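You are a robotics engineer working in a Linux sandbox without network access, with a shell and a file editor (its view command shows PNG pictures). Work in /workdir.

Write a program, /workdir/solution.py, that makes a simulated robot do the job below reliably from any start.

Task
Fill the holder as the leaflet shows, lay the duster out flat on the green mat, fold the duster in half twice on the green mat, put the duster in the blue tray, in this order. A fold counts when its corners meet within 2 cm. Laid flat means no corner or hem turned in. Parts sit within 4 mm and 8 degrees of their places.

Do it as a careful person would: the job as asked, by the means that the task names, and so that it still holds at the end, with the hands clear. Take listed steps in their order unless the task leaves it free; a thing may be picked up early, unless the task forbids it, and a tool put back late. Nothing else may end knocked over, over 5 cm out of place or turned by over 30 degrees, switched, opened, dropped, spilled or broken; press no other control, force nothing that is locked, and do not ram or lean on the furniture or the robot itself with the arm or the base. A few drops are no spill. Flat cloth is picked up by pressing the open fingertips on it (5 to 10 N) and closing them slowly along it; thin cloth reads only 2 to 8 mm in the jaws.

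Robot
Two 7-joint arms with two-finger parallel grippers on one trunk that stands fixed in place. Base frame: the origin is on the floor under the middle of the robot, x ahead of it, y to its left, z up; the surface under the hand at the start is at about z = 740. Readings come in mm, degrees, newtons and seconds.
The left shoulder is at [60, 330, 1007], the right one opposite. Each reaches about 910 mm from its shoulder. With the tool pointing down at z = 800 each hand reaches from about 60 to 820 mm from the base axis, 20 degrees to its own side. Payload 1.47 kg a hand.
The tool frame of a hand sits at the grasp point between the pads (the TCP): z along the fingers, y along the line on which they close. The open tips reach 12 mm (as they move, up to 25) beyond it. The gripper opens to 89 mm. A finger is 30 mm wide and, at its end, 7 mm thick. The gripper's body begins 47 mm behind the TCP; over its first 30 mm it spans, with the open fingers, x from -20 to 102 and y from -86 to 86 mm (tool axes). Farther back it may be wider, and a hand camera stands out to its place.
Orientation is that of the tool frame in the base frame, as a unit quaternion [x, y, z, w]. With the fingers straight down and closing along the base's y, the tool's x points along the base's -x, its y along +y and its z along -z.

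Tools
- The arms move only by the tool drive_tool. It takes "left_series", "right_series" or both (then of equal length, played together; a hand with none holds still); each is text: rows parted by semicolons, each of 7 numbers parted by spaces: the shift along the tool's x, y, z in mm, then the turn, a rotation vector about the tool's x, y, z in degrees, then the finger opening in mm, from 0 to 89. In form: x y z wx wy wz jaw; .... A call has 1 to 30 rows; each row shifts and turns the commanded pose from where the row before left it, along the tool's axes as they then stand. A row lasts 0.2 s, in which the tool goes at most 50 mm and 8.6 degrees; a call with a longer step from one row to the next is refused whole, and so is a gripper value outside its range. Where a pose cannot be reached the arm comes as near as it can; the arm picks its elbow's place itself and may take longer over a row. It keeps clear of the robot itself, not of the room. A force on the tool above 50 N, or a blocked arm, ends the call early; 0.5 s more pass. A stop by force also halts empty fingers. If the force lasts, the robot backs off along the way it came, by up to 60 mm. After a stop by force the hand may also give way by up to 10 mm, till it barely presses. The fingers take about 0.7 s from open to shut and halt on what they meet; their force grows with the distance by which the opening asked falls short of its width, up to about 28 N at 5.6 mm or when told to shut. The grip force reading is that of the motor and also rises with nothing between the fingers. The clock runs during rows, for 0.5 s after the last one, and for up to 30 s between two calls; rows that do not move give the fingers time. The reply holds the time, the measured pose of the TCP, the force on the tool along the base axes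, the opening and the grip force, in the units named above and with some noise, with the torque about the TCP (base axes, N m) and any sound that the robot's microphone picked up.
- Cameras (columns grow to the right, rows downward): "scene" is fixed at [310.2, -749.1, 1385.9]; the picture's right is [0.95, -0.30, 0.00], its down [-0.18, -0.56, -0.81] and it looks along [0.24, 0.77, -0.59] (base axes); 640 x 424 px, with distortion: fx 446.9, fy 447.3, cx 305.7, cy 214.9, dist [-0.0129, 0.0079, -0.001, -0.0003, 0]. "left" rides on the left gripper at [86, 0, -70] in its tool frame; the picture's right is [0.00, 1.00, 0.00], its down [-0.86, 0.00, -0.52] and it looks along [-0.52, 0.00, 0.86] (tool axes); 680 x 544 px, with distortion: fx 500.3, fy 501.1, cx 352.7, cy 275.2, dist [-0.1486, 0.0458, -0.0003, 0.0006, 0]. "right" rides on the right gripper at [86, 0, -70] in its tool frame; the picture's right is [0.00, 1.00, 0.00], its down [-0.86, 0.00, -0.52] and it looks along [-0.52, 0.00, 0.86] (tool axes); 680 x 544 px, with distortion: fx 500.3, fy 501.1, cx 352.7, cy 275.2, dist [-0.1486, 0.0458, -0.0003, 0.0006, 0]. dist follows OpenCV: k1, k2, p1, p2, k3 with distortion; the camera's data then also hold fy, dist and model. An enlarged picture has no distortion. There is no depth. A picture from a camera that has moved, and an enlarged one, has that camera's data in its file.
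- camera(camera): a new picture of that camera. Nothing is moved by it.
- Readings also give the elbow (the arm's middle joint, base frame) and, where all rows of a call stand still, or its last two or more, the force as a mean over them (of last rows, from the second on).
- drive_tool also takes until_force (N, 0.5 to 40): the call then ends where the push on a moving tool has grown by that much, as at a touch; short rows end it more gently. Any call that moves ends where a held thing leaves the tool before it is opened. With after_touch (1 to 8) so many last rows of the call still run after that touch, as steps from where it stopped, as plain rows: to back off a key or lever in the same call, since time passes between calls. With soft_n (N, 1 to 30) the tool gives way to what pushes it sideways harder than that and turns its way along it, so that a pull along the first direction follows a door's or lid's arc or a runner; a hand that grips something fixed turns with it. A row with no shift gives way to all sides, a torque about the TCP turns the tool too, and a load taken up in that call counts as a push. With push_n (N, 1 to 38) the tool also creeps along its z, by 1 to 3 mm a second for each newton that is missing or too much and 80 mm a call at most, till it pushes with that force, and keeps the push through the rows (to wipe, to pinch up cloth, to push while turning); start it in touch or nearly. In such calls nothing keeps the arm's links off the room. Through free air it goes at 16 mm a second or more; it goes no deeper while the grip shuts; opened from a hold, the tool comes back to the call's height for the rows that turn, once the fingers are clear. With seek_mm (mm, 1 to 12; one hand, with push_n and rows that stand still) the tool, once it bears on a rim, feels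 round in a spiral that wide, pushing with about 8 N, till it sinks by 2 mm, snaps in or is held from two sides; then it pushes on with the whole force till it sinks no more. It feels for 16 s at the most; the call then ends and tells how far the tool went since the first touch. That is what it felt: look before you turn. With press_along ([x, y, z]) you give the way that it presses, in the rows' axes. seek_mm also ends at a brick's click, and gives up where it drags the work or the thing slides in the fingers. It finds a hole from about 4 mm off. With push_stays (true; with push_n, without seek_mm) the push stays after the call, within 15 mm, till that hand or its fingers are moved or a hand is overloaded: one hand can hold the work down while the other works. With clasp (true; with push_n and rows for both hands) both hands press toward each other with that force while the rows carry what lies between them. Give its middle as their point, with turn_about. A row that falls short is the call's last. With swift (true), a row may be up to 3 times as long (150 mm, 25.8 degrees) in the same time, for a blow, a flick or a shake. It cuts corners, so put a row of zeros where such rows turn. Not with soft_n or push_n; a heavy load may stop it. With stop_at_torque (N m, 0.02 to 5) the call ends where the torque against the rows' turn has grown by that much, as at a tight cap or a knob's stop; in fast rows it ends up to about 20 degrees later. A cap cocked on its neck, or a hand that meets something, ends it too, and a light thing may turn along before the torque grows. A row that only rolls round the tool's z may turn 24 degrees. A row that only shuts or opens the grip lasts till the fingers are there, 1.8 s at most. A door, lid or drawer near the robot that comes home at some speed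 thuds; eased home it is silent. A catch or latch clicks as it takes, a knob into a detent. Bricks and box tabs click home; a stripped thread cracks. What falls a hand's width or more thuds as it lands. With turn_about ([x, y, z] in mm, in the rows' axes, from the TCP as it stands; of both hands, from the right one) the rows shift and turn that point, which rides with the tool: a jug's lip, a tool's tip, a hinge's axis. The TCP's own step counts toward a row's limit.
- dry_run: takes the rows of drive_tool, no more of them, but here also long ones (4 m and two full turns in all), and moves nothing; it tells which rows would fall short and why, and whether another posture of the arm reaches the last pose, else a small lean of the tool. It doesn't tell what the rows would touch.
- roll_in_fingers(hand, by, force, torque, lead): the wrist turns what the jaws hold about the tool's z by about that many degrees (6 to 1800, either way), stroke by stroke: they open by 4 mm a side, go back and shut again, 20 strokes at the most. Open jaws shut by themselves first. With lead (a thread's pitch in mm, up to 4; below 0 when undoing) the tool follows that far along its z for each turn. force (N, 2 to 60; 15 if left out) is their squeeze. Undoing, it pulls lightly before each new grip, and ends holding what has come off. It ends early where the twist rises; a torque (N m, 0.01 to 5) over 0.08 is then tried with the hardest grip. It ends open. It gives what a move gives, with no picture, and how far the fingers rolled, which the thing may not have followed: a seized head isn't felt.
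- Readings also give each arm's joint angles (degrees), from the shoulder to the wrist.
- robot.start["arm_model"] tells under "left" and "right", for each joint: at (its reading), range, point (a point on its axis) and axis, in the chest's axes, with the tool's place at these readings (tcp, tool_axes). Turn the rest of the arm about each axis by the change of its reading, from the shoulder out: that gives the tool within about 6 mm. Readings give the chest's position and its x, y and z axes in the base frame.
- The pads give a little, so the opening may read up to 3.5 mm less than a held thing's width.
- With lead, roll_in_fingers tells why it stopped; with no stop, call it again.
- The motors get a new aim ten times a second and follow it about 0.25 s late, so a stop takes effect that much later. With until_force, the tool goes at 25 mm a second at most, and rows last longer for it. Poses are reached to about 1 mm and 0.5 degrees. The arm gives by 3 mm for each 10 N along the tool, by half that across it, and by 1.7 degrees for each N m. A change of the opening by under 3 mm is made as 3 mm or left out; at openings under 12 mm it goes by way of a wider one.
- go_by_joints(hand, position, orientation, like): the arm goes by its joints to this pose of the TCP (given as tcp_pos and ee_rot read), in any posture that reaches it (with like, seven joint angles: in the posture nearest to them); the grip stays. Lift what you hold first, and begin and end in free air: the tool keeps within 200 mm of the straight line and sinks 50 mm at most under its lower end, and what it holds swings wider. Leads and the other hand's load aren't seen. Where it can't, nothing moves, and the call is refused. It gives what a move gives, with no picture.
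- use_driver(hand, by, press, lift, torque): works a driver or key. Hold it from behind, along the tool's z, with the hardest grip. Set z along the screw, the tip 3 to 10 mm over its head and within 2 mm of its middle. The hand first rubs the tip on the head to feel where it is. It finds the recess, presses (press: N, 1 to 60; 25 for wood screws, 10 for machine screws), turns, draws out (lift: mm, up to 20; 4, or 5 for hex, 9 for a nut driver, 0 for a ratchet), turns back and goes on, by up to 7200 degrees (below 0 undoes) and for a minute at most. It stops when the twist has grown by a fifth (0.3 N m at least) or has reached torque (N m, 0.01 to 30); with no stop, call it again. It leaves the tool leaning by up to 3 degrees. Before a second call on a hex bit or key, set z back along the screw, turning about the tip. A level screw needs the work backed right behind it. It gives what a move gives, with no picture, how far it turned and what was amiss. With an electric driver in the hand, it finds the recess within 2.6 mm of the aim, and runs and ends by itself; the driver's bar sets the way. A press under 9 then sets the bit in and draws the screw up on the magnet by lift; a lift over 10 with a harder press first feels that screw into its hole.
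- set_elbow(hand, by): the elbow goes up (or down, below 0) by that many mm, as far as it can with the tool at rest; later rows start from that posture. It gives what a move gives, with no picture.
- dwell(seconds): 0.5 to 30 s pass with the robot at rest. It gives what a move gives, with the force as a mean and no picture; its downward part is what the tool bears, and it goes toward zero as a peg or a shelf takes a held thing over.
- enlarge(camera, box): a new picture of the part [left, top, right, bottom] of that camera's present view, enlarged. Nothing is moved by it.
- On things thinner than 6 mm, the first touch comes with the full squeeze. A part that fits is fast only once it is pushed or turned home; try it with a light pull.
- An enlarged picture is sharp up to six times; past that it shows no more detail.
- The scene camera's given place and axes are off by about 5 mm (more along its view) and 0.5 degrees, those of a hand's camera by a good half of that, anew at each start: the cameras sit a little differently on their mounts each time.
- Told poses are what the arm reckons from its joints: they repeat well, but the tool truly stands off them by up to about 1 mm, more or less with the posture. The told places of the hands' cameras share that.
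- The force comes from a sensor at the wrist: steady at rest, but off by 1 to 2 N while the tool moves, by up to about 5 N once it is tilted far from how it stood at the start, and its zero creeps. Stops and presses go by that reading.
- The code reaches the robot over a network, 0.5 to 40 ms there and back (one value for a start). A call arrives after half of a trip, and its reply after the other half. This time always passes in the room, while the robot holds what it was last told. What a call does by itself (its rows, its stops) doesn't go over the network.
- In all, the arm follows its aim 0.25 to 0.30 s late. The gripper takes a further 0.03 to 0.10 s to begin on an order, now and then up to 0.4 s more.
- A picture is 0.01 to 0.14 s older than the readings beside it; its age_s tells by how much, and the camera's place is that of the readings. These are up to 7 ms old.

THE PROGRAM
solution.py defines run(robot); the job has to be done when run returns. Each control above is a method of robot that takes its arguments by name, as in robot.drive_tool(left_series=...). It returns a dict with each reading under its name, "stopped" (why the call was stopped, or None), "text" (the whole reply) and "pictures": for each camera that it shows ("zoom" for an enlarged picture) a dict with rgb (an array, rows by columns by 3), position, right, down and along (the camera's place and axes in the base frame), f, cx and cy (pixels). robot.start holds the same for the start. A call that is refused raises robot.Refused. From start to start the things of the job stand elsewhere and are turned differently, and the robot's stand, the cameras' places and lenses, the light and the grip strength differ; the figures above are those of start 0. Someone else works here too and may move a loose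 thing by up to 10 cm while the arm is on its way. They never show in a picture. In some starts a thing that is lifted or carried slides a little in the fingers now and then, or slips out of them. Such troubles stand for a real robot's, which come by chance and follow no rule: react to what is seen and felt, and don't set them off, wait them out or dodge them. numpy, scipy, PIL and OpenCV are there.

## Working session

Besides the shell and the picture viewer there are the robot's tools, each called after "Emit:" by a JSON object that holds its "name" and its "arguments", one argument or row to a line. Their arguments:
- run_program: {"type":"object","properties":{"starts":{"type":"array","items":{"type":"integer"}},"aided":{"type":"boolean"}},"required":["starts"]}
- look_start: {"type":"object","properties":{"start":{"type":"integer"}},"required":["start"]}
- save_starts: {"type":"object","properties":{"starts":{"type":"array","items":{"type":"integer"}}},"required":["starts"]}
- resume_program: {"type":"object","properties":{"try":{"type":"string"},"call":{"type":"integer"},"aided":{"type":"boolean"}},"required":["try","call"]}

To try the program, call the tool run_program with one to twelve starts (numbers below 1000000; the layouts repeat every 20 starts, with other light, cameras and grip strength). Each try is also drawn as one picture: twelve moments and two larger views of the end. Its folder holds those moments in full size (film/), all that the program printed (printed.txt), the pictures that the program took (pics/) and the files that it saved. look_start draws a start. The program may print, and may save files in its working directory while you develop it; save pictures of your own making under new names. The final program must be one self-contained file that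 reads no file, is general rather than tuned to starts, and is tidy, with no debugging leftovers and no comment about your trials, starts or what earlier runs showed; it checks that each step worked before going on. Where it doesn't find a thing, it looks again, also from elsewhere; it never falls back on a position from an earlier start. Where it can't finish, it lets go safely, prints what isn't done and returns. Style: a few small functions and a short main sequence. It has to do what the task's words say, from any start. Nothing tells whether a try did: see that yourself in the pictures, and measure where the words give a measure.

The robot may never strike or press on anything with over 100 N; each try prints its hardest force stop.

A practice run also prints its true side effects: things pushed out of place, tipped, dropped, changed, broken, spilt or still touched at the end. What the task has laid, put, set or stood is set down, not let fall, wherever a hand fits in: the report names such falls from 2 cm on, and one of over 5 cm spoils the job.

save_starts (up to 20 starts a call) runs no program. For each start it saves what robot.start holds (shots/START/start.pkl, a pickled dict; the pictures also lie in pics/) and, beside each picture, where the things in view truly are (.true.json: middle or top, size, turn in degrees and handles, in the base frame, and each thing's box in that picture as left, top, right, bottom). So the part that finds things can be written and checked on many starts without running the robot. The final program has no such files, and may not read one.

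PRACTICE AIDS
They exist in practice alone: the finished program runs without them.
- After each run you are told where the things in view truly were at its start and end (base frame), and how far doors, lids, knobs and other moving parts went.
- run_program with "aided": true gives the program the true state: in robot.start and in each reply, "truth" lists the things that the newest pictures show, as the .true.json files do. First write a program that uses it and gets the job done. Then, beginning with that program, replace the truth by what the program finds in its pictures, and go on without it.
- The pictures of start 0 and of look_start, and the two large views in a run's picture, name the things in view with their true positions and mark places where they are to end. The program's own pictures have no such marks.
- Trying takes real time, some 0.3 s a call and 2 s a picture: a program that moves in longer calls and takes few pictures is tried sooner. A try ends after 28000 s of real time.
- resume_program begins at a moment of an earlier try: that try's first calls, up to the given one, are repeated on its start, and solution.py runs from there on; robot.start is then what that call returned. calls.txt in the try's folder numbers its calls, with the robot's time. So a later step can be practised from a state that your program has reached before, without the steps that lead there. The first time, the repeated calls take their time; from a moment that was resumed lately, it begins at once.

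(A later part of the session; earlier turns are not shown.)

Emit:
{"name": "run_program", "arguments": {
  "starts": [0],
  "aided": true
}}

```text
start 0: the program ran to its end; ended at 15 s after 13 calls; force stops 0; side effects: none; picture: runs/002_start0/film.png
truly, at the start (base frame, mm): wooden holder middle [735.0, 40.0, 755.0], turned -109.0 degrees; spray bottle middle [512.0, -22.0, 799.0], turned -138.0 degrees; glue stick middle [481.0, 134.0, 786.0], turned 9.0 degrees; grease pot middle [482.0, 75.0, 766.0], turned 149.0 degrees; oil bottle middle [607.0, -133.0, 791.0], turned 152.0 degrees; nozzle tube middle [577.0, 82.0, 774.0], turned 14.0 degrees; duster middle [469.0, 250.0, 759.0], its own corners [[576.0, 292.0, 756.0], [538.0, 220.0, 758.0], [364.0, 202.0, 741.0], [465.0, 319.0, 741.0]], 24% lying open; green mat top [547.0, 2.0, 742.0], turned -90.0 degrees; blue tray top [491.0, -302.0, 744.0], turned -92.0 degrees; blue tray middle [491.0, -302.0, 751.0], turned -92.0 degrees
truly, at the end (base frame, mm): wooden holder middle [735.0, 40.0, 755.0], turned -109.0 degrees; spray bottle middle [512.0, -22.0, 799.0], turned -138.0 degrees; glue stick middle [481.0, 134.0, 786.0], turned 9.0 degrees; grease pot middle [482.0, 75.0, 766.0], turned 149.0 degrees; oil bottle middle [607.0, -133.0, 791.0], turned 152.0 degrees; nozzle tube middle [577.0, 82.0, 774.0], turned 14.0 degrees; duster middle [469.0, 250.0, 759.0], its own corners [[576.0, 292.0, 756.0], [538.0, 220.0, 758.0], [364.0, 202.0, 741.0], [465.0, 319.0, 741.0]], 24% lying open; green mat top [547.0, 2.0, 742.0], turned -90.0 degrees; blue tray top [491.0, -302.0, 744.0], turned -92.0 degrees; leaflet middle [946.0, 18.0, 873.0], turned -89.0 degrees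; blue tray middle [491.0, -302.0, 751.0], turned -92.0 degrees
 -18.4, 1027.2]), 'right': array([1.e-04, 1.e+00, 1.e-04]), 'down': array([ 5.572e-01, -2.000e-04,  8.303e-01]), 'along': array([ 0.8303, -0.    , -0.5572]), 'f': 1247.3, 'cx': 32.0, 'cy': 143.8, 'age_s': 0.031, 'rgb': (545, 680, 3)}
{'stopped': None, 'text': 'right hand would fall short: row 1, 2 (row 1: the arm is stretched; short by 289.0 mm and 0.0 degrees; no clear posture reaches the last pose from here)', 'right hand would fall short': 'row 1, 2 (row 1: the arm is stretched; short by 289.0 mm and 0.0 degrees; no clear posture reaches the last pose from here)', 'truth': [{'name': 'wooden holder', 'centre': [735.0, 40.0, 755.0], 'size': [232.0, 58.0, 27.0], 'yaw': -109.0, 'tilt': 1, 'foot_top_z': [740.0, 770.0]}, {'name': 'spray bottle', 'centre': [512.0, -22.0, 799.0], 'size': [34.0, 34.0, 114.0], 'yaw': -138.0, 'tilt': 0, 'foot_top_z': [742.0, 856.0]}, {'name': 'glue stick', 'centre': [481.0, 134.0, 786.0], 'size': [22.0, 22.0, 88.0], 'yaw': 9.0, 'tilt': 0, 'foot_top_z': [742.0, 830.0]}, {'name': 'grease pot', 'centre': [482.0, 75.0, 766.0], 'size': [45.0, 45.0, 48.0], 'yaw': 149.0, 'tilt': 0, 'foot_top_z': [742.0, 790.0]}, {'name': 'oil bottle', 'centre': [607.0, -133.0, 791.0], 'size': [28.0, 28.0, 98.0], 'yaw': 152.0, 'tilt': 0, 'foot_top_z': [742.0, 840.0]}, {'name': 'nozzle tube', 'centre': [577.0, 82.0, 774.0], 'size': [16.0, 16.0, 64.0], 'yaw': 14.0, 'tilt': 0, 'foot_top_z': [742.0, 806.0]}, {'name': 'duster', 'centre': [469.0, 250.0, 759.0], 'corners': [[364.0, 202.0, 741.0], [453.0, 179.0, 751.0], [576.0, 292.0, 756.0], [402.0, 295.0, 748.0]], 'top_z': 811.0, 'own_corners': [[576.0, 292.0, 756.0], [538.0, 220.0, 758.0], [364.0, 202.0, 741.0], [465.0, 319.0, 741.0]], 'lies_open': 0.24}, {'name':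 'green mat', 'top': [547.0, 2.0, 742.0], 'size': [340.0, 340.0], 'yaw': -90.0}, {'name': 'blue tray', 'top': [491.0, -302.0, 744.0], 'size': [182.0, 182.0], 'yaw': -92.0}, {'name': 'leaflet', 'centre': [946.0, 18.0, 873.0], 'size': [420.0, 193.0, 265.0], 'yaw': -89.0, 'tilt': 0, 'foot_top_z': [740.0, 1005.0]}, {'name': 'blue tray', 'centre': [491.0, -302.0, 751.0], 'size': [190.0, 190.0, 22.0], 'yaw': -92.0, 'tilt': 0, 'foot_top_z': [740.0, 762.0]}], 'pictures': {}} 0.6943023204803467
8.59827971458435
move right [720.  40. 950.] -> [669.9  10.7 976.7] [29.2, 58.9, 1.9, 26.2, -2.9, 92.6, -150.1] None pics [] 2.3s clock 14.2
move left [470. 270. 950.] -> [469.3 269.3 949.6] [114.8, -35.4, -92.7, 109.0, -26.4, 89.7, -147.6] None pics [] 1.3s clock 15.4
```

```bash
cd /workdir && ls -R runs/ | head -60 && cut -c1-600 runs/002_start0/printed.txt; cat runs/002_start0/calls.txt | cut -c1-200
```

```text
runs/:
002_start0

runs/002_start0:
calls.txt
film
film.png
pics
printed.txt
solution.py

runs/002_start0/film:
00_0s.png
01_0s.png
02_0s.png
03_13s.png
04_13s.png
05_13s.png
06_13s.png
07_13s.png
08_13s.png
09_15s.png
10_15s.png
11_15s.png

runs/002_start0/pics:
000_left.json
000_left.png
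000_right.json
000_right.png
000_scene.json
000_scene.png
001_zoom.json
001_zoom.png
003_right.json
003_right.png
004_zoom.json
004_zoom.png
005_zoom.json
005_zoom.png
006_zoom.json
006_zoom.png
007_zoom.json
007_zoom.png
012_right.json
012_right.png
014_left.json
014_left.png
1.0077760219573975 2.01 times; it has an f, cx and cy of its own {'position': array([ 310.2, -749.1, 1385.9]), 'right': array([ 0.9537, -0.3009,  0.    ]), 'down': array([-0.1771, -0.5612, -0.8085]), 'along': array([ 0.2433,  0.771 , -0.5885]), 'f': 896.3, 'cx': -21.0, 'cy': 311.1, 'age_s': 0.043, 'rgb': (422, 640, 3)}
move right [ 620.  -20. 1000.] -> [620.2 -20.3 999.8] [35.0, 17.3, -2.9, 97.1, -17.2, 45.6, -137.6] None pics [] 1.8s clock 1.9
clock: 1.9
left_tcp_pos: [550.2, 311.8, 1010.1]
left_ee_rot: [-0.001, 1.0, 0.0, 0.001]
left_force: [0.0, -0.1, -0.1]
left_moment: [0.01, 0.0, 0.0]
left_opening: 88.8
left_grip_force: 0.1
left_joint angles: [105.5, -33.2, -85.8, 105.0, -33.8, 79.7, -152.7]
left_elbow: [152.0, 467.8, 1254.0]
right_tcp_pos: [620.2, -20.3, 999.8]
right_ee_rot: [0.001, 0.977, 0.0, 0.216]
right_force: [0.2, -0.2, 0.0]
right_moment: [0.05, 0.01, 0.04]
right_opening: 88.8
right_grip_force: 0.0
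right_joint angles: [35.0, 17.3, -2.9, 97.1, -17.2, 45.6, -137.6]
right_elbow: [174.0, -253.9, 1271.0]
right joints allow a turn about the tool's z of: [350.0, -40.0]
chest position: [-0.1, -0.1, 1006.9]
chest axes: [[1.0, 0.0001, 0.0], [-0.0001, 1.0, 0.0], [0.0, 0.0, 1.0]] ['stopped', 'text', 'clock', 'left_tcp_pos', 'left_ee_rot', 'left_force', 'left_moment', 'left_opening', 'left_grip_force', 'left_joint angles', 'left_elbow', 'right_tcp_pos', 'right_ee_rot', 'right_force', 'right_moment', 'right_opening', 'right_grip_force', 'right_joint angles', 'right_elbow', "right joints allow a turn about the tool's z of", 'chest position', 'chest axes', 'truth', 'pictures']
1.13142728805542 taken ['stopped', 'text', 'taken', 'truth', 'pictures']
0.7763683795928955 2.47 times; it has an f, cx and cy of its own {'position': array([ 512.6,  -18.4, 1027.1]), 'right': array([ 1.e-04,  1.e+00, -2.e-04]), 'down': array([0.5578, 0.    , 0.8299]), 'along': array([ 8.299e-01, -2.000e-04, -5.578e-01]), 'f': 1235.0, 'cx': 610.5, 'cy': 562.9, 'age_s': 0.024, 'rgb': (545, 680, 3)}
0.6678521633148193 2.46 times; it has an f, cx and cy of its own {'position': array([ 512.6,  -18.4, 1027.1]), 'right': array([ 1.e-04,  1.e+00, -1.e-04]), 'down': array([0.5576, 0.    , 0.83  ]), 'along': array([ 8.300e-01, -1.000e-04, -5.576e-01]), 'f': 1231.8, 'cx': 32.3, 'cy': 562.8, 'age_s': 0.034, 'rgb': (545, 680, 3)}
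0.5743386745452881 2.50 times; it has an f, cx and cy of its own {'position': array([ 512.6,  -18.4, 1027.2]), 'right': array([1.e-04, 1.e+00, 1.e-04]), 'down': array([ 5.574e-01, -2.000e-04,  8.302e-01]), 'along': array([ 0.8302, -0.    , -0.5574]), 'f': 1252.1, 'cx': 610.6, 'cy': 143.8, 'age_s': 0.021, 'rgb': (545, 680, 3)}
0.688183069229126 2.49 times; it has an f, cx and cy of its own {'position': array([ 512.7,  -18.4, 1027.2]), 'right': array([1.e-04, 1.e+00, 1.e-04]), 'down': array([ 5.572e-01, -2.000e-04,  8.303e-01]), 'along': array([ 0.8303, -0.    , -0.5572]), 'f': 1247.3, 'cx': 32.0, 'cy': 143.8, 'age_s': 0.031, 'rgb': (545, 680, 3)}
{'stopped': None, 'text': 'right hand would fall short: row 1, 2 (row 1: the arm is stretched; short by 289.0 mm and 0.0 degrees; no clear posture reaches the last pose from here)', 'right hand would fall short': 'row 1, 2 (row 1: the arm is stretched; short by 289.0 mm and 0.0 degrees; no clear posture reaches the last pose from here)', 'truth': [{'name': 'wooden holder', 'centre': [735.0, 40.0, 755.0], 'size': [232.0, 58.0, 27.0], 'yaw': -109.0, 'tilt': 1, 'foot_top_z': [740.0, 770.0]}, {'name': 'spray bottle', 'centre': [512.0, -22.0, 799.0], 'size': [34.0, 34.0, 114.0], 'yaw': -138.0, 'til
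8.59827971458435
move right [720.  40. 950.] -> [669.9  10.7 976.7] [29.2, 58.9, 1.9, 26.2, -2.9, 92.6, -150.1] None pics [] 2.3s clock 14.2
move left [470. 270. 950.] -> [469.3 269.3 949.6] [114.8, -35.4, -92.7, 109.0, -26.4, 89.7, -147.6] None pics [] 1.3s clock 15.4
1 0.1 s enlarge
2 1.9 s drive_tool
3 2.0 s camera
4 2.0 s enlarge
5 2.0 s enlarge
6 2.0 s enlarge
7 2.0 s enlarge
8 2.1 s dry_run
9 12.6 s dwell
10 14.2 s drive_tool
11 14.2 s camera
12 15.4 s drive_tool
13 15.4 s camera
```

```bash
cd /workdir && cat > mont.py <<'EOF'
import sys,cv2,numpy as np,os
def mont(files,out,cols=3,w=640):
    ims=[]
    for f in files:
        im=cv2.imread(f) if isinstance(f,str) else f
        h=int(w*0.8); s=min(w/im.shape[1],h/im.shape[0])
        r=cv2.resize(im,None,fx=s,fy=s,interpolation=cv2.INTER_AREA)[:h,:w]; c=np.zeros((h,w,3),np.uint8); c[:r.shape[0],:r.shape[1]]=r
        if isinstance(f,str): cv2.putText(c,os.path.basename(f)[:-4],(5,16),0,0.5,(0,0,255),1)
        ims.append(c)
    while len(ims)%cols: ims.append(np.zeros_like(ims[0]))
    cv2.imwrite(out,np.vstack([np.hstack(ims[i:i+cols]) for i in range(0,len(ims),cols)]))
if __name__=='__main__':
    mont(sys.argv[4:],sys.argv[1],int(sys.argv[2]),int(sys.argv[3]))
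EOF
cd runs/002_start0/pics; python3 /workdir/mont.py /workdir/v/a.jpg 3 680 003_right.png 004_zoom.png 005_zoom.png 012_right.png 006_zoom.png 007_zoom.png; python3 -c "
import cv2; cv2.imwrite('/workdir/v/a.jpg',cv2.imread('/workdir/v/a.jpg')[::-1,::-1])"
```

```text
(no output)
```

View /workdir/v/a.jpg

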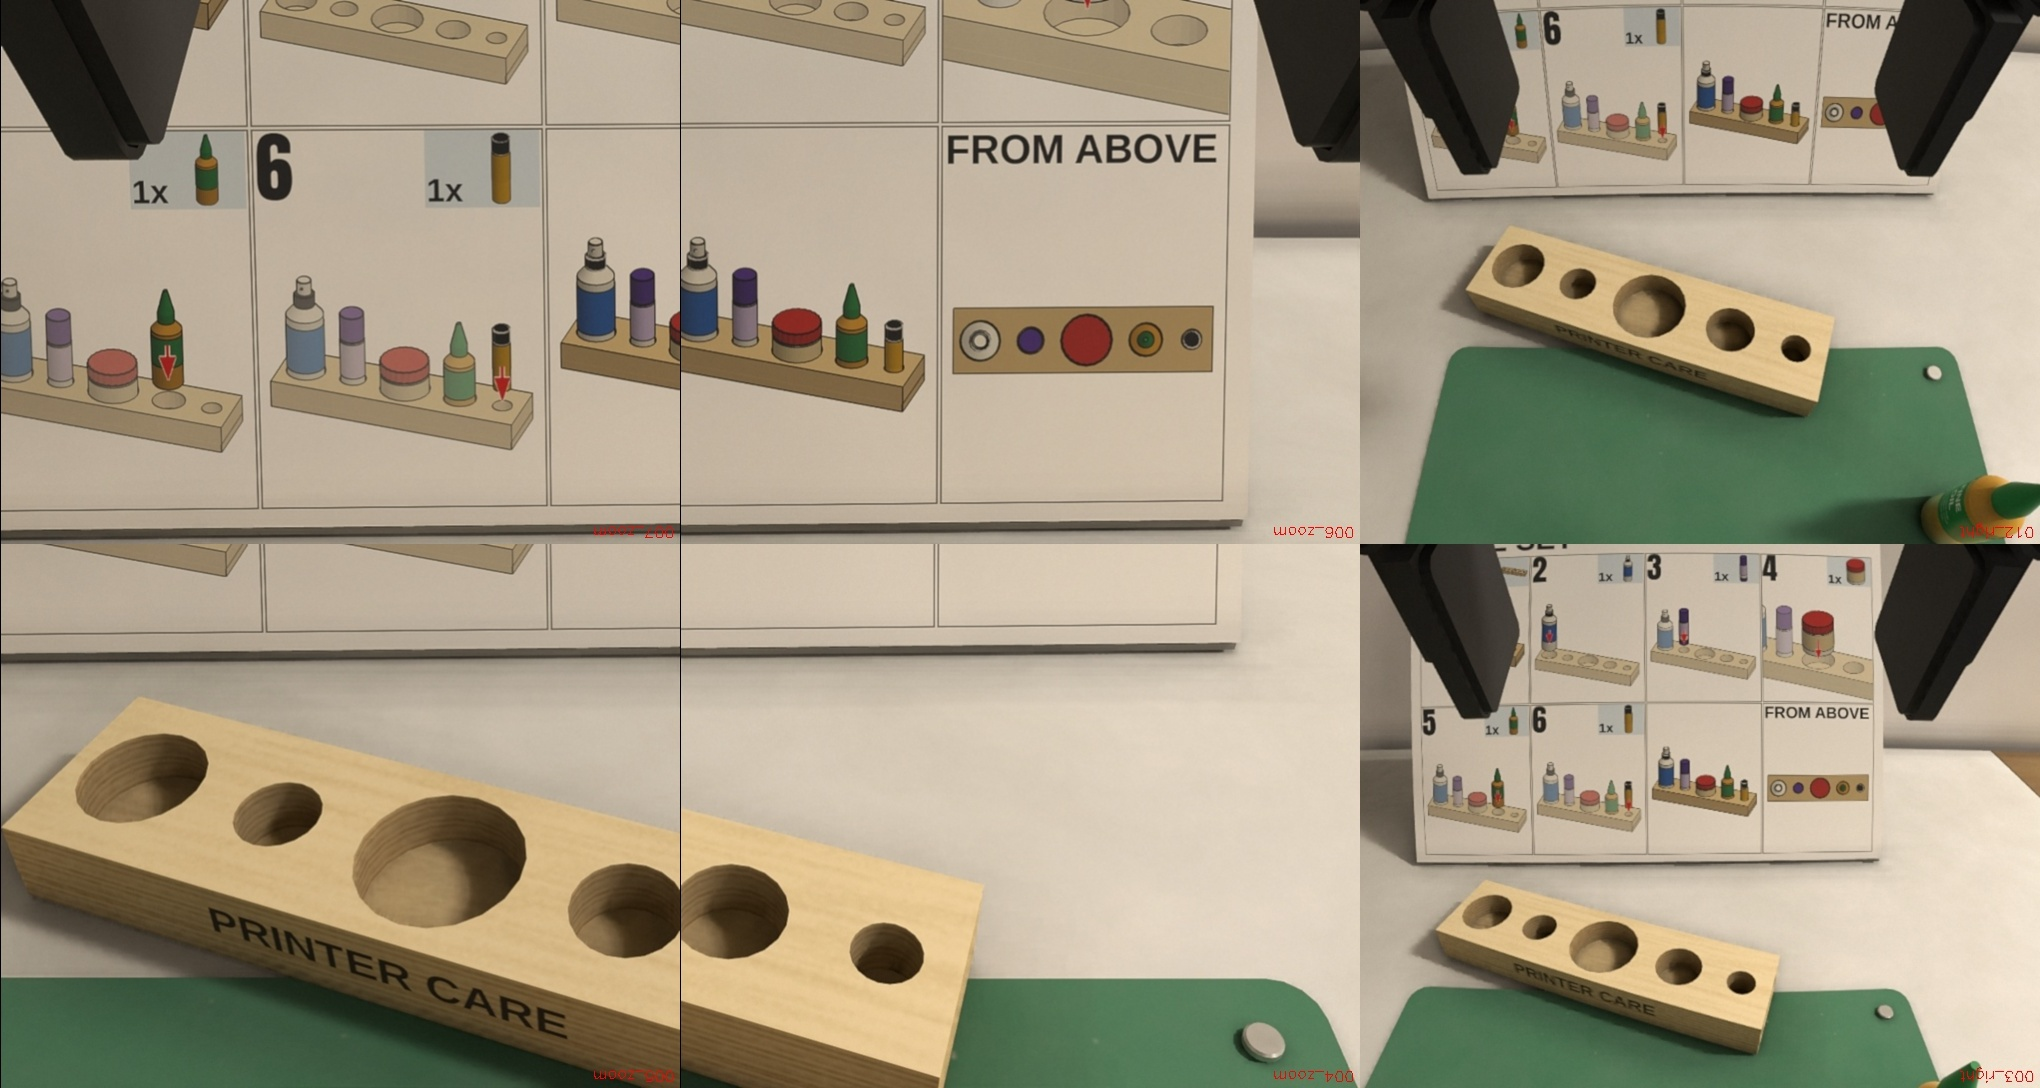

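View /workdir/runs/002_start0/pics/014_left.png

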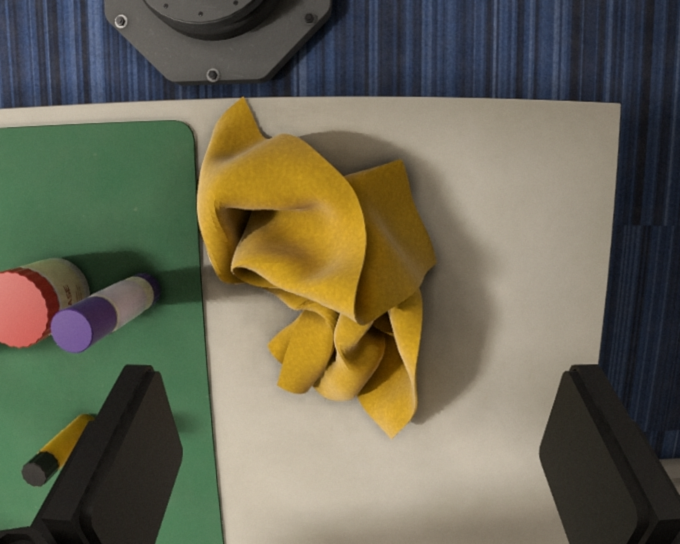

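```bash
cd /workdir && cat > util.py <<'EOF'
import json,cv2,numpy as np
def load(p):
    c=json.load(open(p+'.json')); c={k:(np.array(v) if isinstance(v,list) else v) for k,v in c.items()}
    c['rgb']=cv2.imread(p+'.png')[:,:,::-1].copy(); return c
def project(c,P):
    P=np.asarray(P,float); q=(P-c['position'])@np.array([c['right'],c['down'],c['along']]).T
    x,y=q[...,0]/q[...,2],q[...,1]/q[...,2]
    k1,k2,p1,p2,k3=c.get('dist',[0]*5); r=x*x+y*y; g=1+r*(k1+r*(k2+r*k3))
    return np.stack([c['cx']+c['f']*(x*g+2*p1*x*y+p2*(r+2*x*x)),c['cy']+c.get('fy',c['f'])*(y*g+p1*(r+2*y*y)+2*p2*x*y)],-1)
EOF
python3 -c "
from util import *
out=[]
for n in ['012_right','005_zoom']:
    c=load('runs/002_start0/pics/'+n)
    a=np.radians(-109);u=np.array([np.cos(a),np.sin(a),0]);v=np.array([np.sin(a),-np.cos(a),0])
    s,t=np.meshgrid(np.arange(-130,130,1/6),np.arange(-45,45,1/6))
    P=np.array([735,40,768.5])+s[...,None]*u+t[...,None]*v
    m=project(c,P).astype(np.float32)
    im=cv2.remap(c['rgb'][:,:,::-1],m[...,0],m[...,1],cv2.INTER_CUBIC)
    g=cv2.cvtColor(im,cv2.COLOR_BGR2GRAY)
    cs,h=cv2.findContours((g>150).astype(np.uint8),cv2.RETR_CCOMP,cv2.CHAIN_APPROX_NONE)
    for k in cs:
        if 5000<cv2.contourArea(k)<90000:
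            e=cv2.fitEllipse(k); print(n,np.round(np.array(e[0])/6-[130,45],1),np.round(np.array(e[1])/6,1))
    for x in range(-130,130,10): cv2.line(im,((x+130)*6,0),((x+130)*6,20 if x%50 else 40),(0,0,255))
    out.append(im)
cv2.imwrite('v/a.jpg',np.vstack(out))
"
```

```text
012_right [97.  -3.3] [18.2 18.6]
012_right [-47.3  -2.3] [24.2 24.5]
012_right [55.9 -3. ] [30.1 30.3]
012_right [-92.3  -2. ] [35.9 36.6]
012_right [ 2.8 -2.7] [45.7 46.3]
005_zoom [-48.2  -2.6] [24.  24.4]
005_zoom [-93.3  -2.2] [35.6 36.4]
005_zoom [ 1.9 -3.1] [45.5 46.4]
```

View /workdir/v/a.jpg

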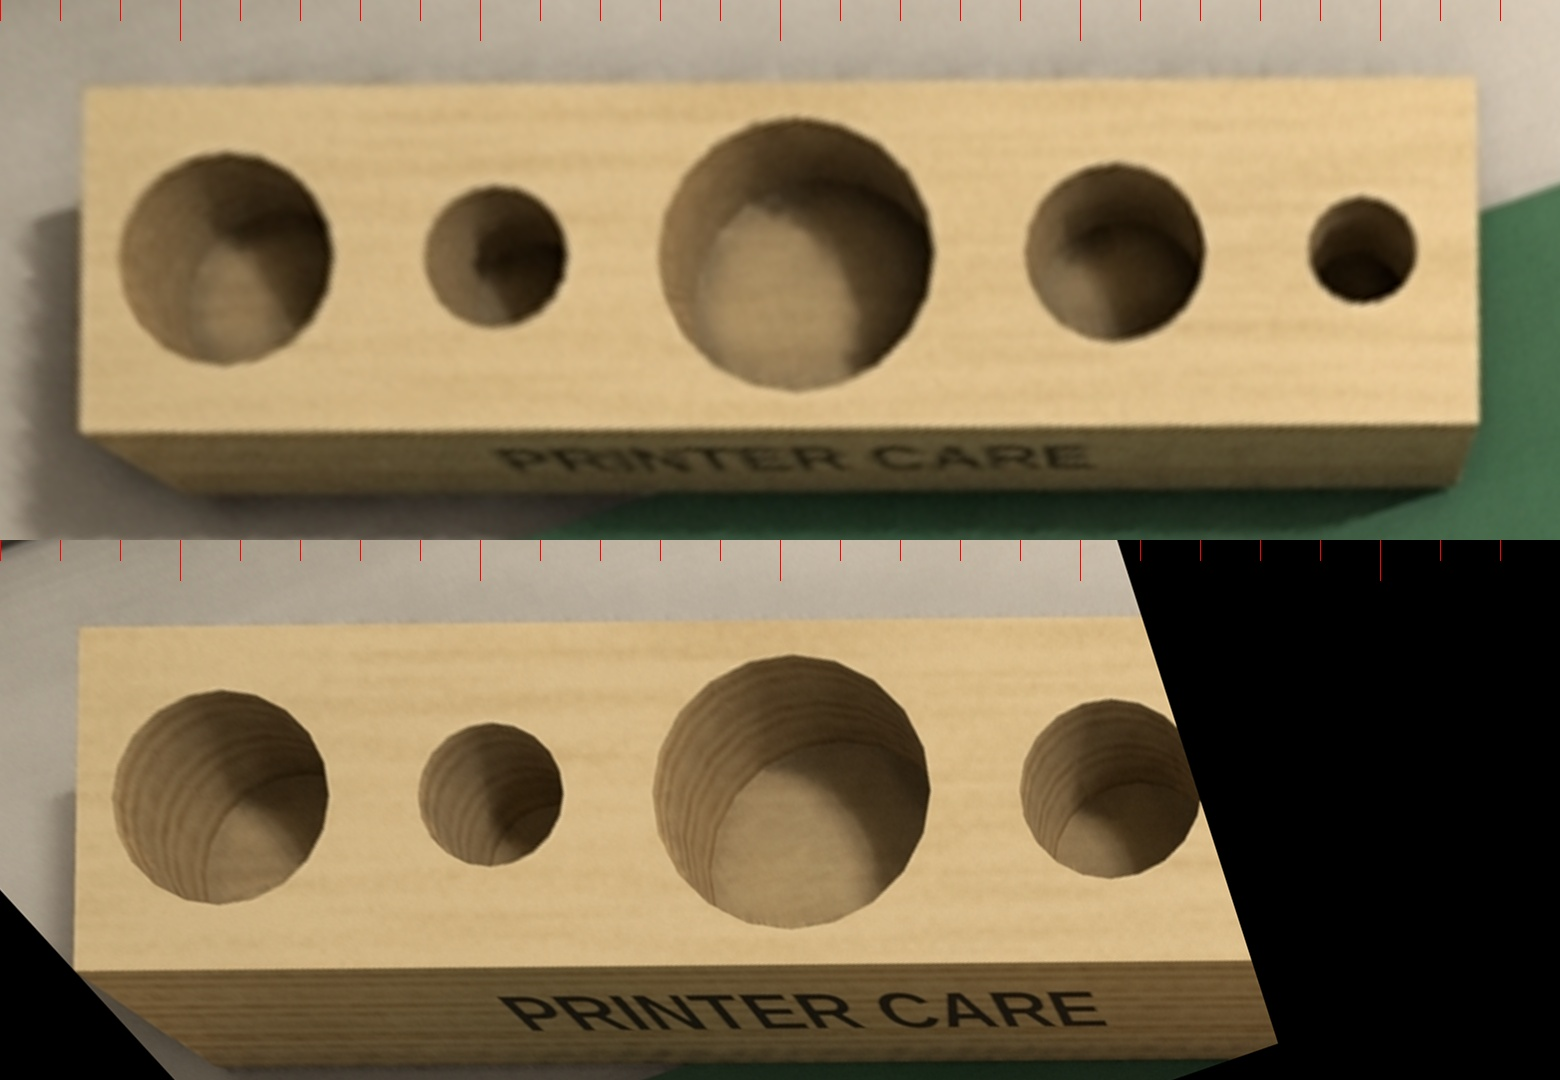

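```bash
cd /workdir && cat > base.py <<'EOF'
import time, pickle
import cv2
import numpy as np
from scipy.spatial.transform import Rotation as Rot

DOWN = Rot.from_quat([0, 1, 0, 0])
UP = np.array([0, 0, 1.0])
SIDE = {'left': 1, 'right': -1}
def tool_rot(yaw, lean):
    return Rot.from_euler('ZY', [yaw, -lean], degrees=True) * DOWN
def tip_reach(w):
    return np.sqrt(55 ** 2 - (w / 2 - 9) ** 2) - 30
def shoulder(h): return np.array([60, 330 * SIDE[h], 1007.])
def stretch(h, p, yaw, lean):
    z = tool_rot(yaw, lean).apply(UP)
    d = np.array(p) - 247 * z - shoulder(h)
    a = d @ z
    return np.hypot(a, np.linalg.norm(d - a * z) - 76)
def wrap(a): return (a + 180) % 360 - 180
def azimuth(h, p): return np.degrees(np.arctan2(p[1] - 330 * SIDE[h], p[0] - 60))
def unwrap(h, p, yaw):
    mid = azimuth(h, p) + 180 * SIDE[h]
    return mid + wrap(yaw - mid)

class R:
    def __init__(s, robot):
        s.r = robot; s.last = robot.start
        if 'left_tcp_pos' not in s.last: s.last = robot.dwell(seconds=0.5)
        s.jaw = {h: (0 if s.last[h + '_opening'] < 9 else s.last[h + '_opening']) for h in SIDE}
        s.t0 = time.time()
    def pos(s, h): return np.array(s.last[h + '_tcp_pos'])
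    def rot(s, h): return Rot.from_quat(s.last[h + '_ee_rot'])
    def pose(s, h):
        yaw, pitch, _ = (s.rot(h) * DOWN.inv()).as_euler('ZXY', degrees=True)[[0, 2, 1]]
        mid = azimuth(h, s.pos(h)) + SIDE[h] * (180 + 0.7 * s.last[h + '_joint angles'][6])
        return np.array([*s.pos(h), mid + wrap(yaw - mid), -pitch])
    def truth(s, name):
        return [t for t in s.last['truth'] if t['name'] == name][-1]
    def log(s, h, tag=''):
        L = s.last
        print(f"{time.time()-s.t0:5.0f} t={L['clock']} {tag} {h[0]}", np.round(s.pose(h), 1).tolist(), 'F', L[h + '_force'], 'M', L[h + '_moment'], 'w', L[h + '_opening'], L[h + '_grip_force'], 'q', np.round(L[h + '_joint angles']).astype(int).tolist(), L['stopped'] or '', {k: v for k, v in L.items() if k not in ('stopped', 'text', 'clock', 'truth', 'pictures') and not k.startswith(('left_', 'right_', 'chest', 'left joints', 'right joints'))} or '')
    def move(s, step=45, hold=0, jaw=None, opts={}, **paths):
        if jaw is not None:
            for h in paths: s.jaw[h] = jaw
        P = {h: np.vstack([s.pose(h), np.atleast_2d(np.array(p, float))]) for h, p in paths.items()}
        D = np.array([np.diff(p, axis=0) for p in P.values()])
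        cost = np.maximum(np.linalg.norm(D[..., :3], axis=2) / step, np.linalg.norm(D[..., 3:], axis=2) / 8).max(0)
        rows = {h: [] for h in P}
        for h in P:
            p, r = s.pos(h), s.rot(h)
            for a, b, c in zip(P[h], P[h][1:], cost):
                for q in np.linspace(a, b, int(c) + 2)[1:]:
                    r1 = tool_rot(*q[3:])
                    rows[h].append([*r.inv().apply(q[:3] - p), *(r.inv() * r1).as_rotvec(degrees=True), s.jaw[h]])
                    p, r = q[:3], r1
            rows[h] += [[0] * 6 + [s.jaw[h]]] * hold
        return s.drive(rows, **opts)
    def drive(s, rows, **opts):
        n = len(next(iter(rows.values())))
        for i in range(0, n, 30):
            s.last = s.r.drive_tool(**{h + '_series': ';'.join(' '.join('%.3f' % v for v in r) for r in rr[i:i + 30]) for h, rr in rows.items()}, **opts)
            if s.last['stopped']: break
        for h in rows: s.log(h)
        return s.last
    def grip(s, hands, w, n=1, hold=2, **opts):
        hands = [hands] if isinstance(hands, str) else hands
        rows = {h: [[0] * 6 + [j] for j in list(np.linspace(min(89, s.last[h + '_opening']), w, n + 1)[1:]) + [w] * hold] for h in hands}
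        for h in hands: s.jaw[h] = w
        return s.drive(rows, **opts)
    def cloth(s, tag=''):
        d = s.truth('duster'); c = np.array(d['own_corners'])
        print('CLOTH', tag, c.astype(int).tolist(), 'open', d['lies_open'], 'top', d['top_z'], 'sides', np.round(np.linalg.norm(c - np.roll(c, -1, 0), axis=1)), {k:v for k,v in d.items() if k not in ('name','own_corners','lies_open','top_z','box','corners')})
        return c
    def snap(s, centre=None, half=200):
        c = s.r.start['pictures']['scene'] if 'scene' in s.r.start['pictures'] else None
        if c is None:
            if not hasattr(s, 'sc'): s.sc = s.r.camera(camera='scene')['pictures']['scene']
            c = s.sc
        q = np.array([c['right'], c['down'], c['along']]) @ (np.array(centre) - c['position'])
        u, v, k = c['cx'] + c['f'] * q[0] / q[2], c['cy'] + c['f'] * q[1] / q[2], half * c['f'] / q[2]
        r = s.r.enlarge(camera='scene', box=[int(max(0, u - 1.5 * k)), int(max(0, v - k)), int(min(640, u + 1.5 * k)), int(min(424, v + k))])
        if 'truth' in r: s.last['truth'] = r['truth']
    def cam(s, h):
        r = s.r.camera(camera=h)
        if 'truth' in r: s.last['truth'] = r['truth']
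        return r['pictures'][h]

ITEMS = [('spray bottle', -92, 34, 114, 68), ('glue stick', -47, 22, 88, 74), ('grease pot', 3, 45, 48, 44), ('oil bottle', 56, 28, 98, 52), ('nozzle tube', 97, 16, 64, 52)]
def aided_fill(b, err=(0, 0, 0, 0, 0)):
    h = 'right'
    H = b.truth('wooden holder'); a = np.radians(H['yaw']); u = np.array([np.cos(a), np.sin(a), 0])
    T = {n[0]: b.truth(n[0]) for n in ITEMS}
    for (name, s, dia, height, gz), e in zip(ITEMS, err):
        hole = np.array(H['centre']) + s * u + 13.5 * UP + [e, 0, 0]
        yaw, lean = -160, -30
        z = tool_rot(yaw, lean).apply(UP)
        foot = np.array(T[name]['centre']); foot[2] = 742
        off = gz * UP - z * 10
        P = lambda p: [*(p + off), yaw, lean]
        b.move(right=P(foot + 150 * UP), jaw=dia + 24)
        b.cam(h)
        b.move(right=P(foot), hold=1)
        b.grip(h, 0)
        b.move(right=[P(foot + 135 * UP), P(hole + 110 * UP), P(hole + 6 * UP)], hold=1)
        print('want', P(hole + 6 * UP))
        b.move(right=P(hole + 4 * UP), hold=1)
        b.cam(h)
        r = b.move(right=P(hole - 26 * UP), step=3, opts=dict(until_force=3))
        print('depth', P(hole)[2] - b.pos(h)[2])
        if P(hole)[2] - b.pos(h)[2] < 12:
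            r = b.drive({h: [[0] * 7] * 10}, push_n=6, seek_mm=4, press_along=b.rot(h).inv().apply(-UP).tolist())
            print(r['text']); print('depth', P(hole)[2] - b.pos(h)[2])
        b.snap(hole + 50 * UP, 100)
        b.grip(h, dia + 8)
        b.move(right=b.pose(h) + [0, 0, 130, 0, 0])
        print(b.truth(name), hole, b.truth('wooden holder'))
EOF
cat base.py - > solution.py <<'EOF'
def run(robot):
    b = R(robot)
    aided_fill(b, (0,0,0,2,2.5))
    b.move(right=[500,-50,900,-160,0],jaw=0)
    b.move(right=[500,-50,775,-160,0])
    b.move(right=[500,-50,755,-160,0],step=2,opts=dict(until_force=2))
    b.drive({'right':[[0]*7]*3})
    b.drive({'right':[[0,0,3,0,0,0,0]]+[[0]*7]*3})
    b.drive({'right':[[0]*7]*3})
    b.drive({'right':[[0]*7]*3})
    b.drive({'right':[[0,0,0.5,0,0,0,0]]+[[0]*7]*3})
    b.drive({'right':[[0,0,-20,0,0,0,0]]+[[0]*7]*3})
    b.move(right=[500,-50,900,-105,0],jaw=45)
    b.snap([500,-50,980],130)
    b.move(right=[500,-50,900,-15,0],jaw=45)
    b.snap([500,-50,980],130)
    b.move(right=[400,-300,1050,-90,0],jaw=89)
EOF
```

```text
(no output)
```

Emit:
{"name": "run_program", "arguments": {
  "starts": [0],
  "aided": true
}}

```text
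start 0: the program ran to its end; ended at 164 s after 73 calls; force stops 0; side effects: none; picture: runs/003_start0/film.png
truly, at the start (base frame, mm): wooden holder middle [735.0, 40.0, 755.0], turned -109.0 degrees; spray bottle middle [512.0, -22.0, 799.0], turned -138.0 degrees; glue stick middle [481.0, 134.0, 786.0], turned 9.0 degrees; grease pot middle [482.0, 75.0, 766.0], turned 149.0 degrees; oil bottle middle [607.0, -133.0, 791.0], turned 152.0 degrees; nozzle tube middle [577.0, 82.0, 774.0], turned 14.0 degrees; duster middle [469.0, 250.0, 759.0], its own corners [[576.0, 292.0, 756.0], [538.0, 220.0, 758.0], [364.0, 202.0, 741.0], [465.0, 319.0, 741.0]], 24% lying open; green mat top [547.0, 2.0, 742.0], turned -90.0 degrees; blue tray top [491.0, -302.0, 744.0], turned -92.0 degrees; blue tray middle [491.0, -302.0, 751.0], turned -92.0 degrees
truly, at the end (base frame, mm): wooden holder middle [741.0, 38.0, 755.0], turned -100.0 degrees; spray bottle middle [760.0, 130.0, 807.0], turned -131.0 degrees; glue stick middle [751.0, 84.0, 794.0], turned 16.0 degrees; grease pot middle [744.0, 37.0, 782.0], turned 135.0 degrees; oil bottle middle [808.0, -54.0, 756.0], turned -54.0 degrees; nozzle tube middle [704.0, -53.0, 801.0], turned 13.0 degrees; duster middle [469.0, 250.0, 759.0], its own corners [[576.0, 292.0, 756.0], [538.0, 220.0, 758.0], [364.0, 202.0, 741.0], [465.0, 319.0, 741.0]], 24% lying open; green mat top [547.0, 2.0, 742.0], turned -90.0 degrees; blue tray top [491.0, -302.0, 744.0], turned -92.0 degrees; blue tray middle [491.0, -302.0, 751.0], turned -92.0 degrees
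1.0, -0.3, 0.1] M [0.07, 0.13, 0.07] w 24.1 0.0 q [27, 37, -4, 101, -1, 12, 5]  
  263 t=144.8  r [696.9, -53.8, 953.7, -160.1, -29.8] F [0.8, -0.6, 0.5] M [0.11, 0.13, 0.09] w 24.1 0.0 q [27, 26, -3, 96, -1, 28, 5]  
{'name': 'nozzle tube', 'centre': [704.0, -53.0, 801.0], 'size': [16.0, 16.0, 64.0], 'yaw': 13.0, 'tilt': 2, 'foot_top_z': [769.0, 834.0]} [705.91988902 -51.71530183 768.5       ] {'name': 'wooden holder', 'centre': [741.0, 38.0, 755.0], 'size': [232.0, 58.0, 27.0], 'yaw': -100.0, 'tilt': 2, 'foot_top_z': [740.0, 770.0]}
  265 t=146.3  r [500.2, -50.0, 900.1, -159.6, -0.5] F [0.5, -0.1, 0.2] M [0.02, 0.08, 0.0] w 0.0 22.6 q [33, 13, 0, 112, 0, 54, 12]  
  266 t=147.5  r [500.0, -50.0, 775.0, -160.1, 0.2] F [0.5, -0.2, 0.2] M [0.04, 0.07, -0.02] w 0.0 22.8 q [32, 26, 0, 116, 0, 38, 13]  
  268 t=149.4  r [499.5, -50.5, 766.4, -160.1, 0.2] F [0.3, -0.6, 0.5] M [0.07, 0.08, 0.0] w 0.0 23.0 q [32, 27, 0, 117, 0, 36, 13] stopped in row 7 (right hand): the force on the tool changed by as much as was asked; the commanded pose now lies on the row's line, as far along as the tool got {'stopped in row 7 (right hand)': "the force on the tool changed by as much as was asked; the commanded pose now lies on the row's line, as far along as the tool got"}
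  269 t=150.5  r [499.6, -50.5, 766.4, -160.1, 0.2] F [0.4, -0.4, 0.3] M [0.06, 0.07, 0.0] w 0.0 22.5 q [32, 27, 0, 116, 0, 36, 13]  
  272 t=151.9  r [499.8, -50.3, 766.3, -160.1, 0.1] F [-2.1, -2.1, 6.0] M [0.06, 0.08, -0.01] w 0.0 23.2 q [32, 27, 0, 117, 0, 36, 13]  
  272 t=153.0  r [499.8, -50.3, 766.3, -160.1, 0.1] F [-2.1, -2.2, 6.2] M [0.08, 0.08, 0.0] w 0.0 22.6 q [32, 27, 0, 117, 0, 36, 13]  
  274 t=154.2  r [499.8, -50.3, 766.3, -160.1, 0.1] F [-2.1, -2.3, 6.1] M [0.09, 0.08, 0.0] w 0.0 22.5 q [32, 27, 0, 117, 0, 36, 13]  
  275 t=155.5  r [499.8, -50.3, 766.3, -160.1, 0.1] F [-2.1, -2.2, 6.1] M [0.07, 0.07, 0.0] w 0.0 22.2 q [32, 27, 0, 117, 0, 36, 13]  
  276 t=156.8  r [499.3, -50.2, 782.9, -160.1, 0.2] F [0.5, -0.6, 0.3] M [0.09, 0.08, 0.0] w 0.0 22.4 q [32, 25, 0, 116, 0, 39, 13]  
  278 t=158.8  r [499.9, -50.1, 899.7, -105.0, -0.3] F [0.4, -0.2, -0.1] M [0.04, 0.06, 0.0] w 45.5 0.1 q [24, 14, 10, 112, -3, 55, -41]  
  282 t=161.8  r [499.9, -50.6, 899.6, -15.1, -0.2] F [0.3, -0.5, 0.4] M [0.07, 0.04, 0.01] w 45.5 0.0 q [14, 15, 20, 111, -6, 56, -128]  
  285 t=164.3  r [400.0, -300.1, 1050.0, -90.2, -0.1] F [0.4, -0.4, 0.0] M [0.05, 0.07, 0.0] w 88.8 0.0 q [-3, -27, 6, 129, 3, 78, -88]
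```

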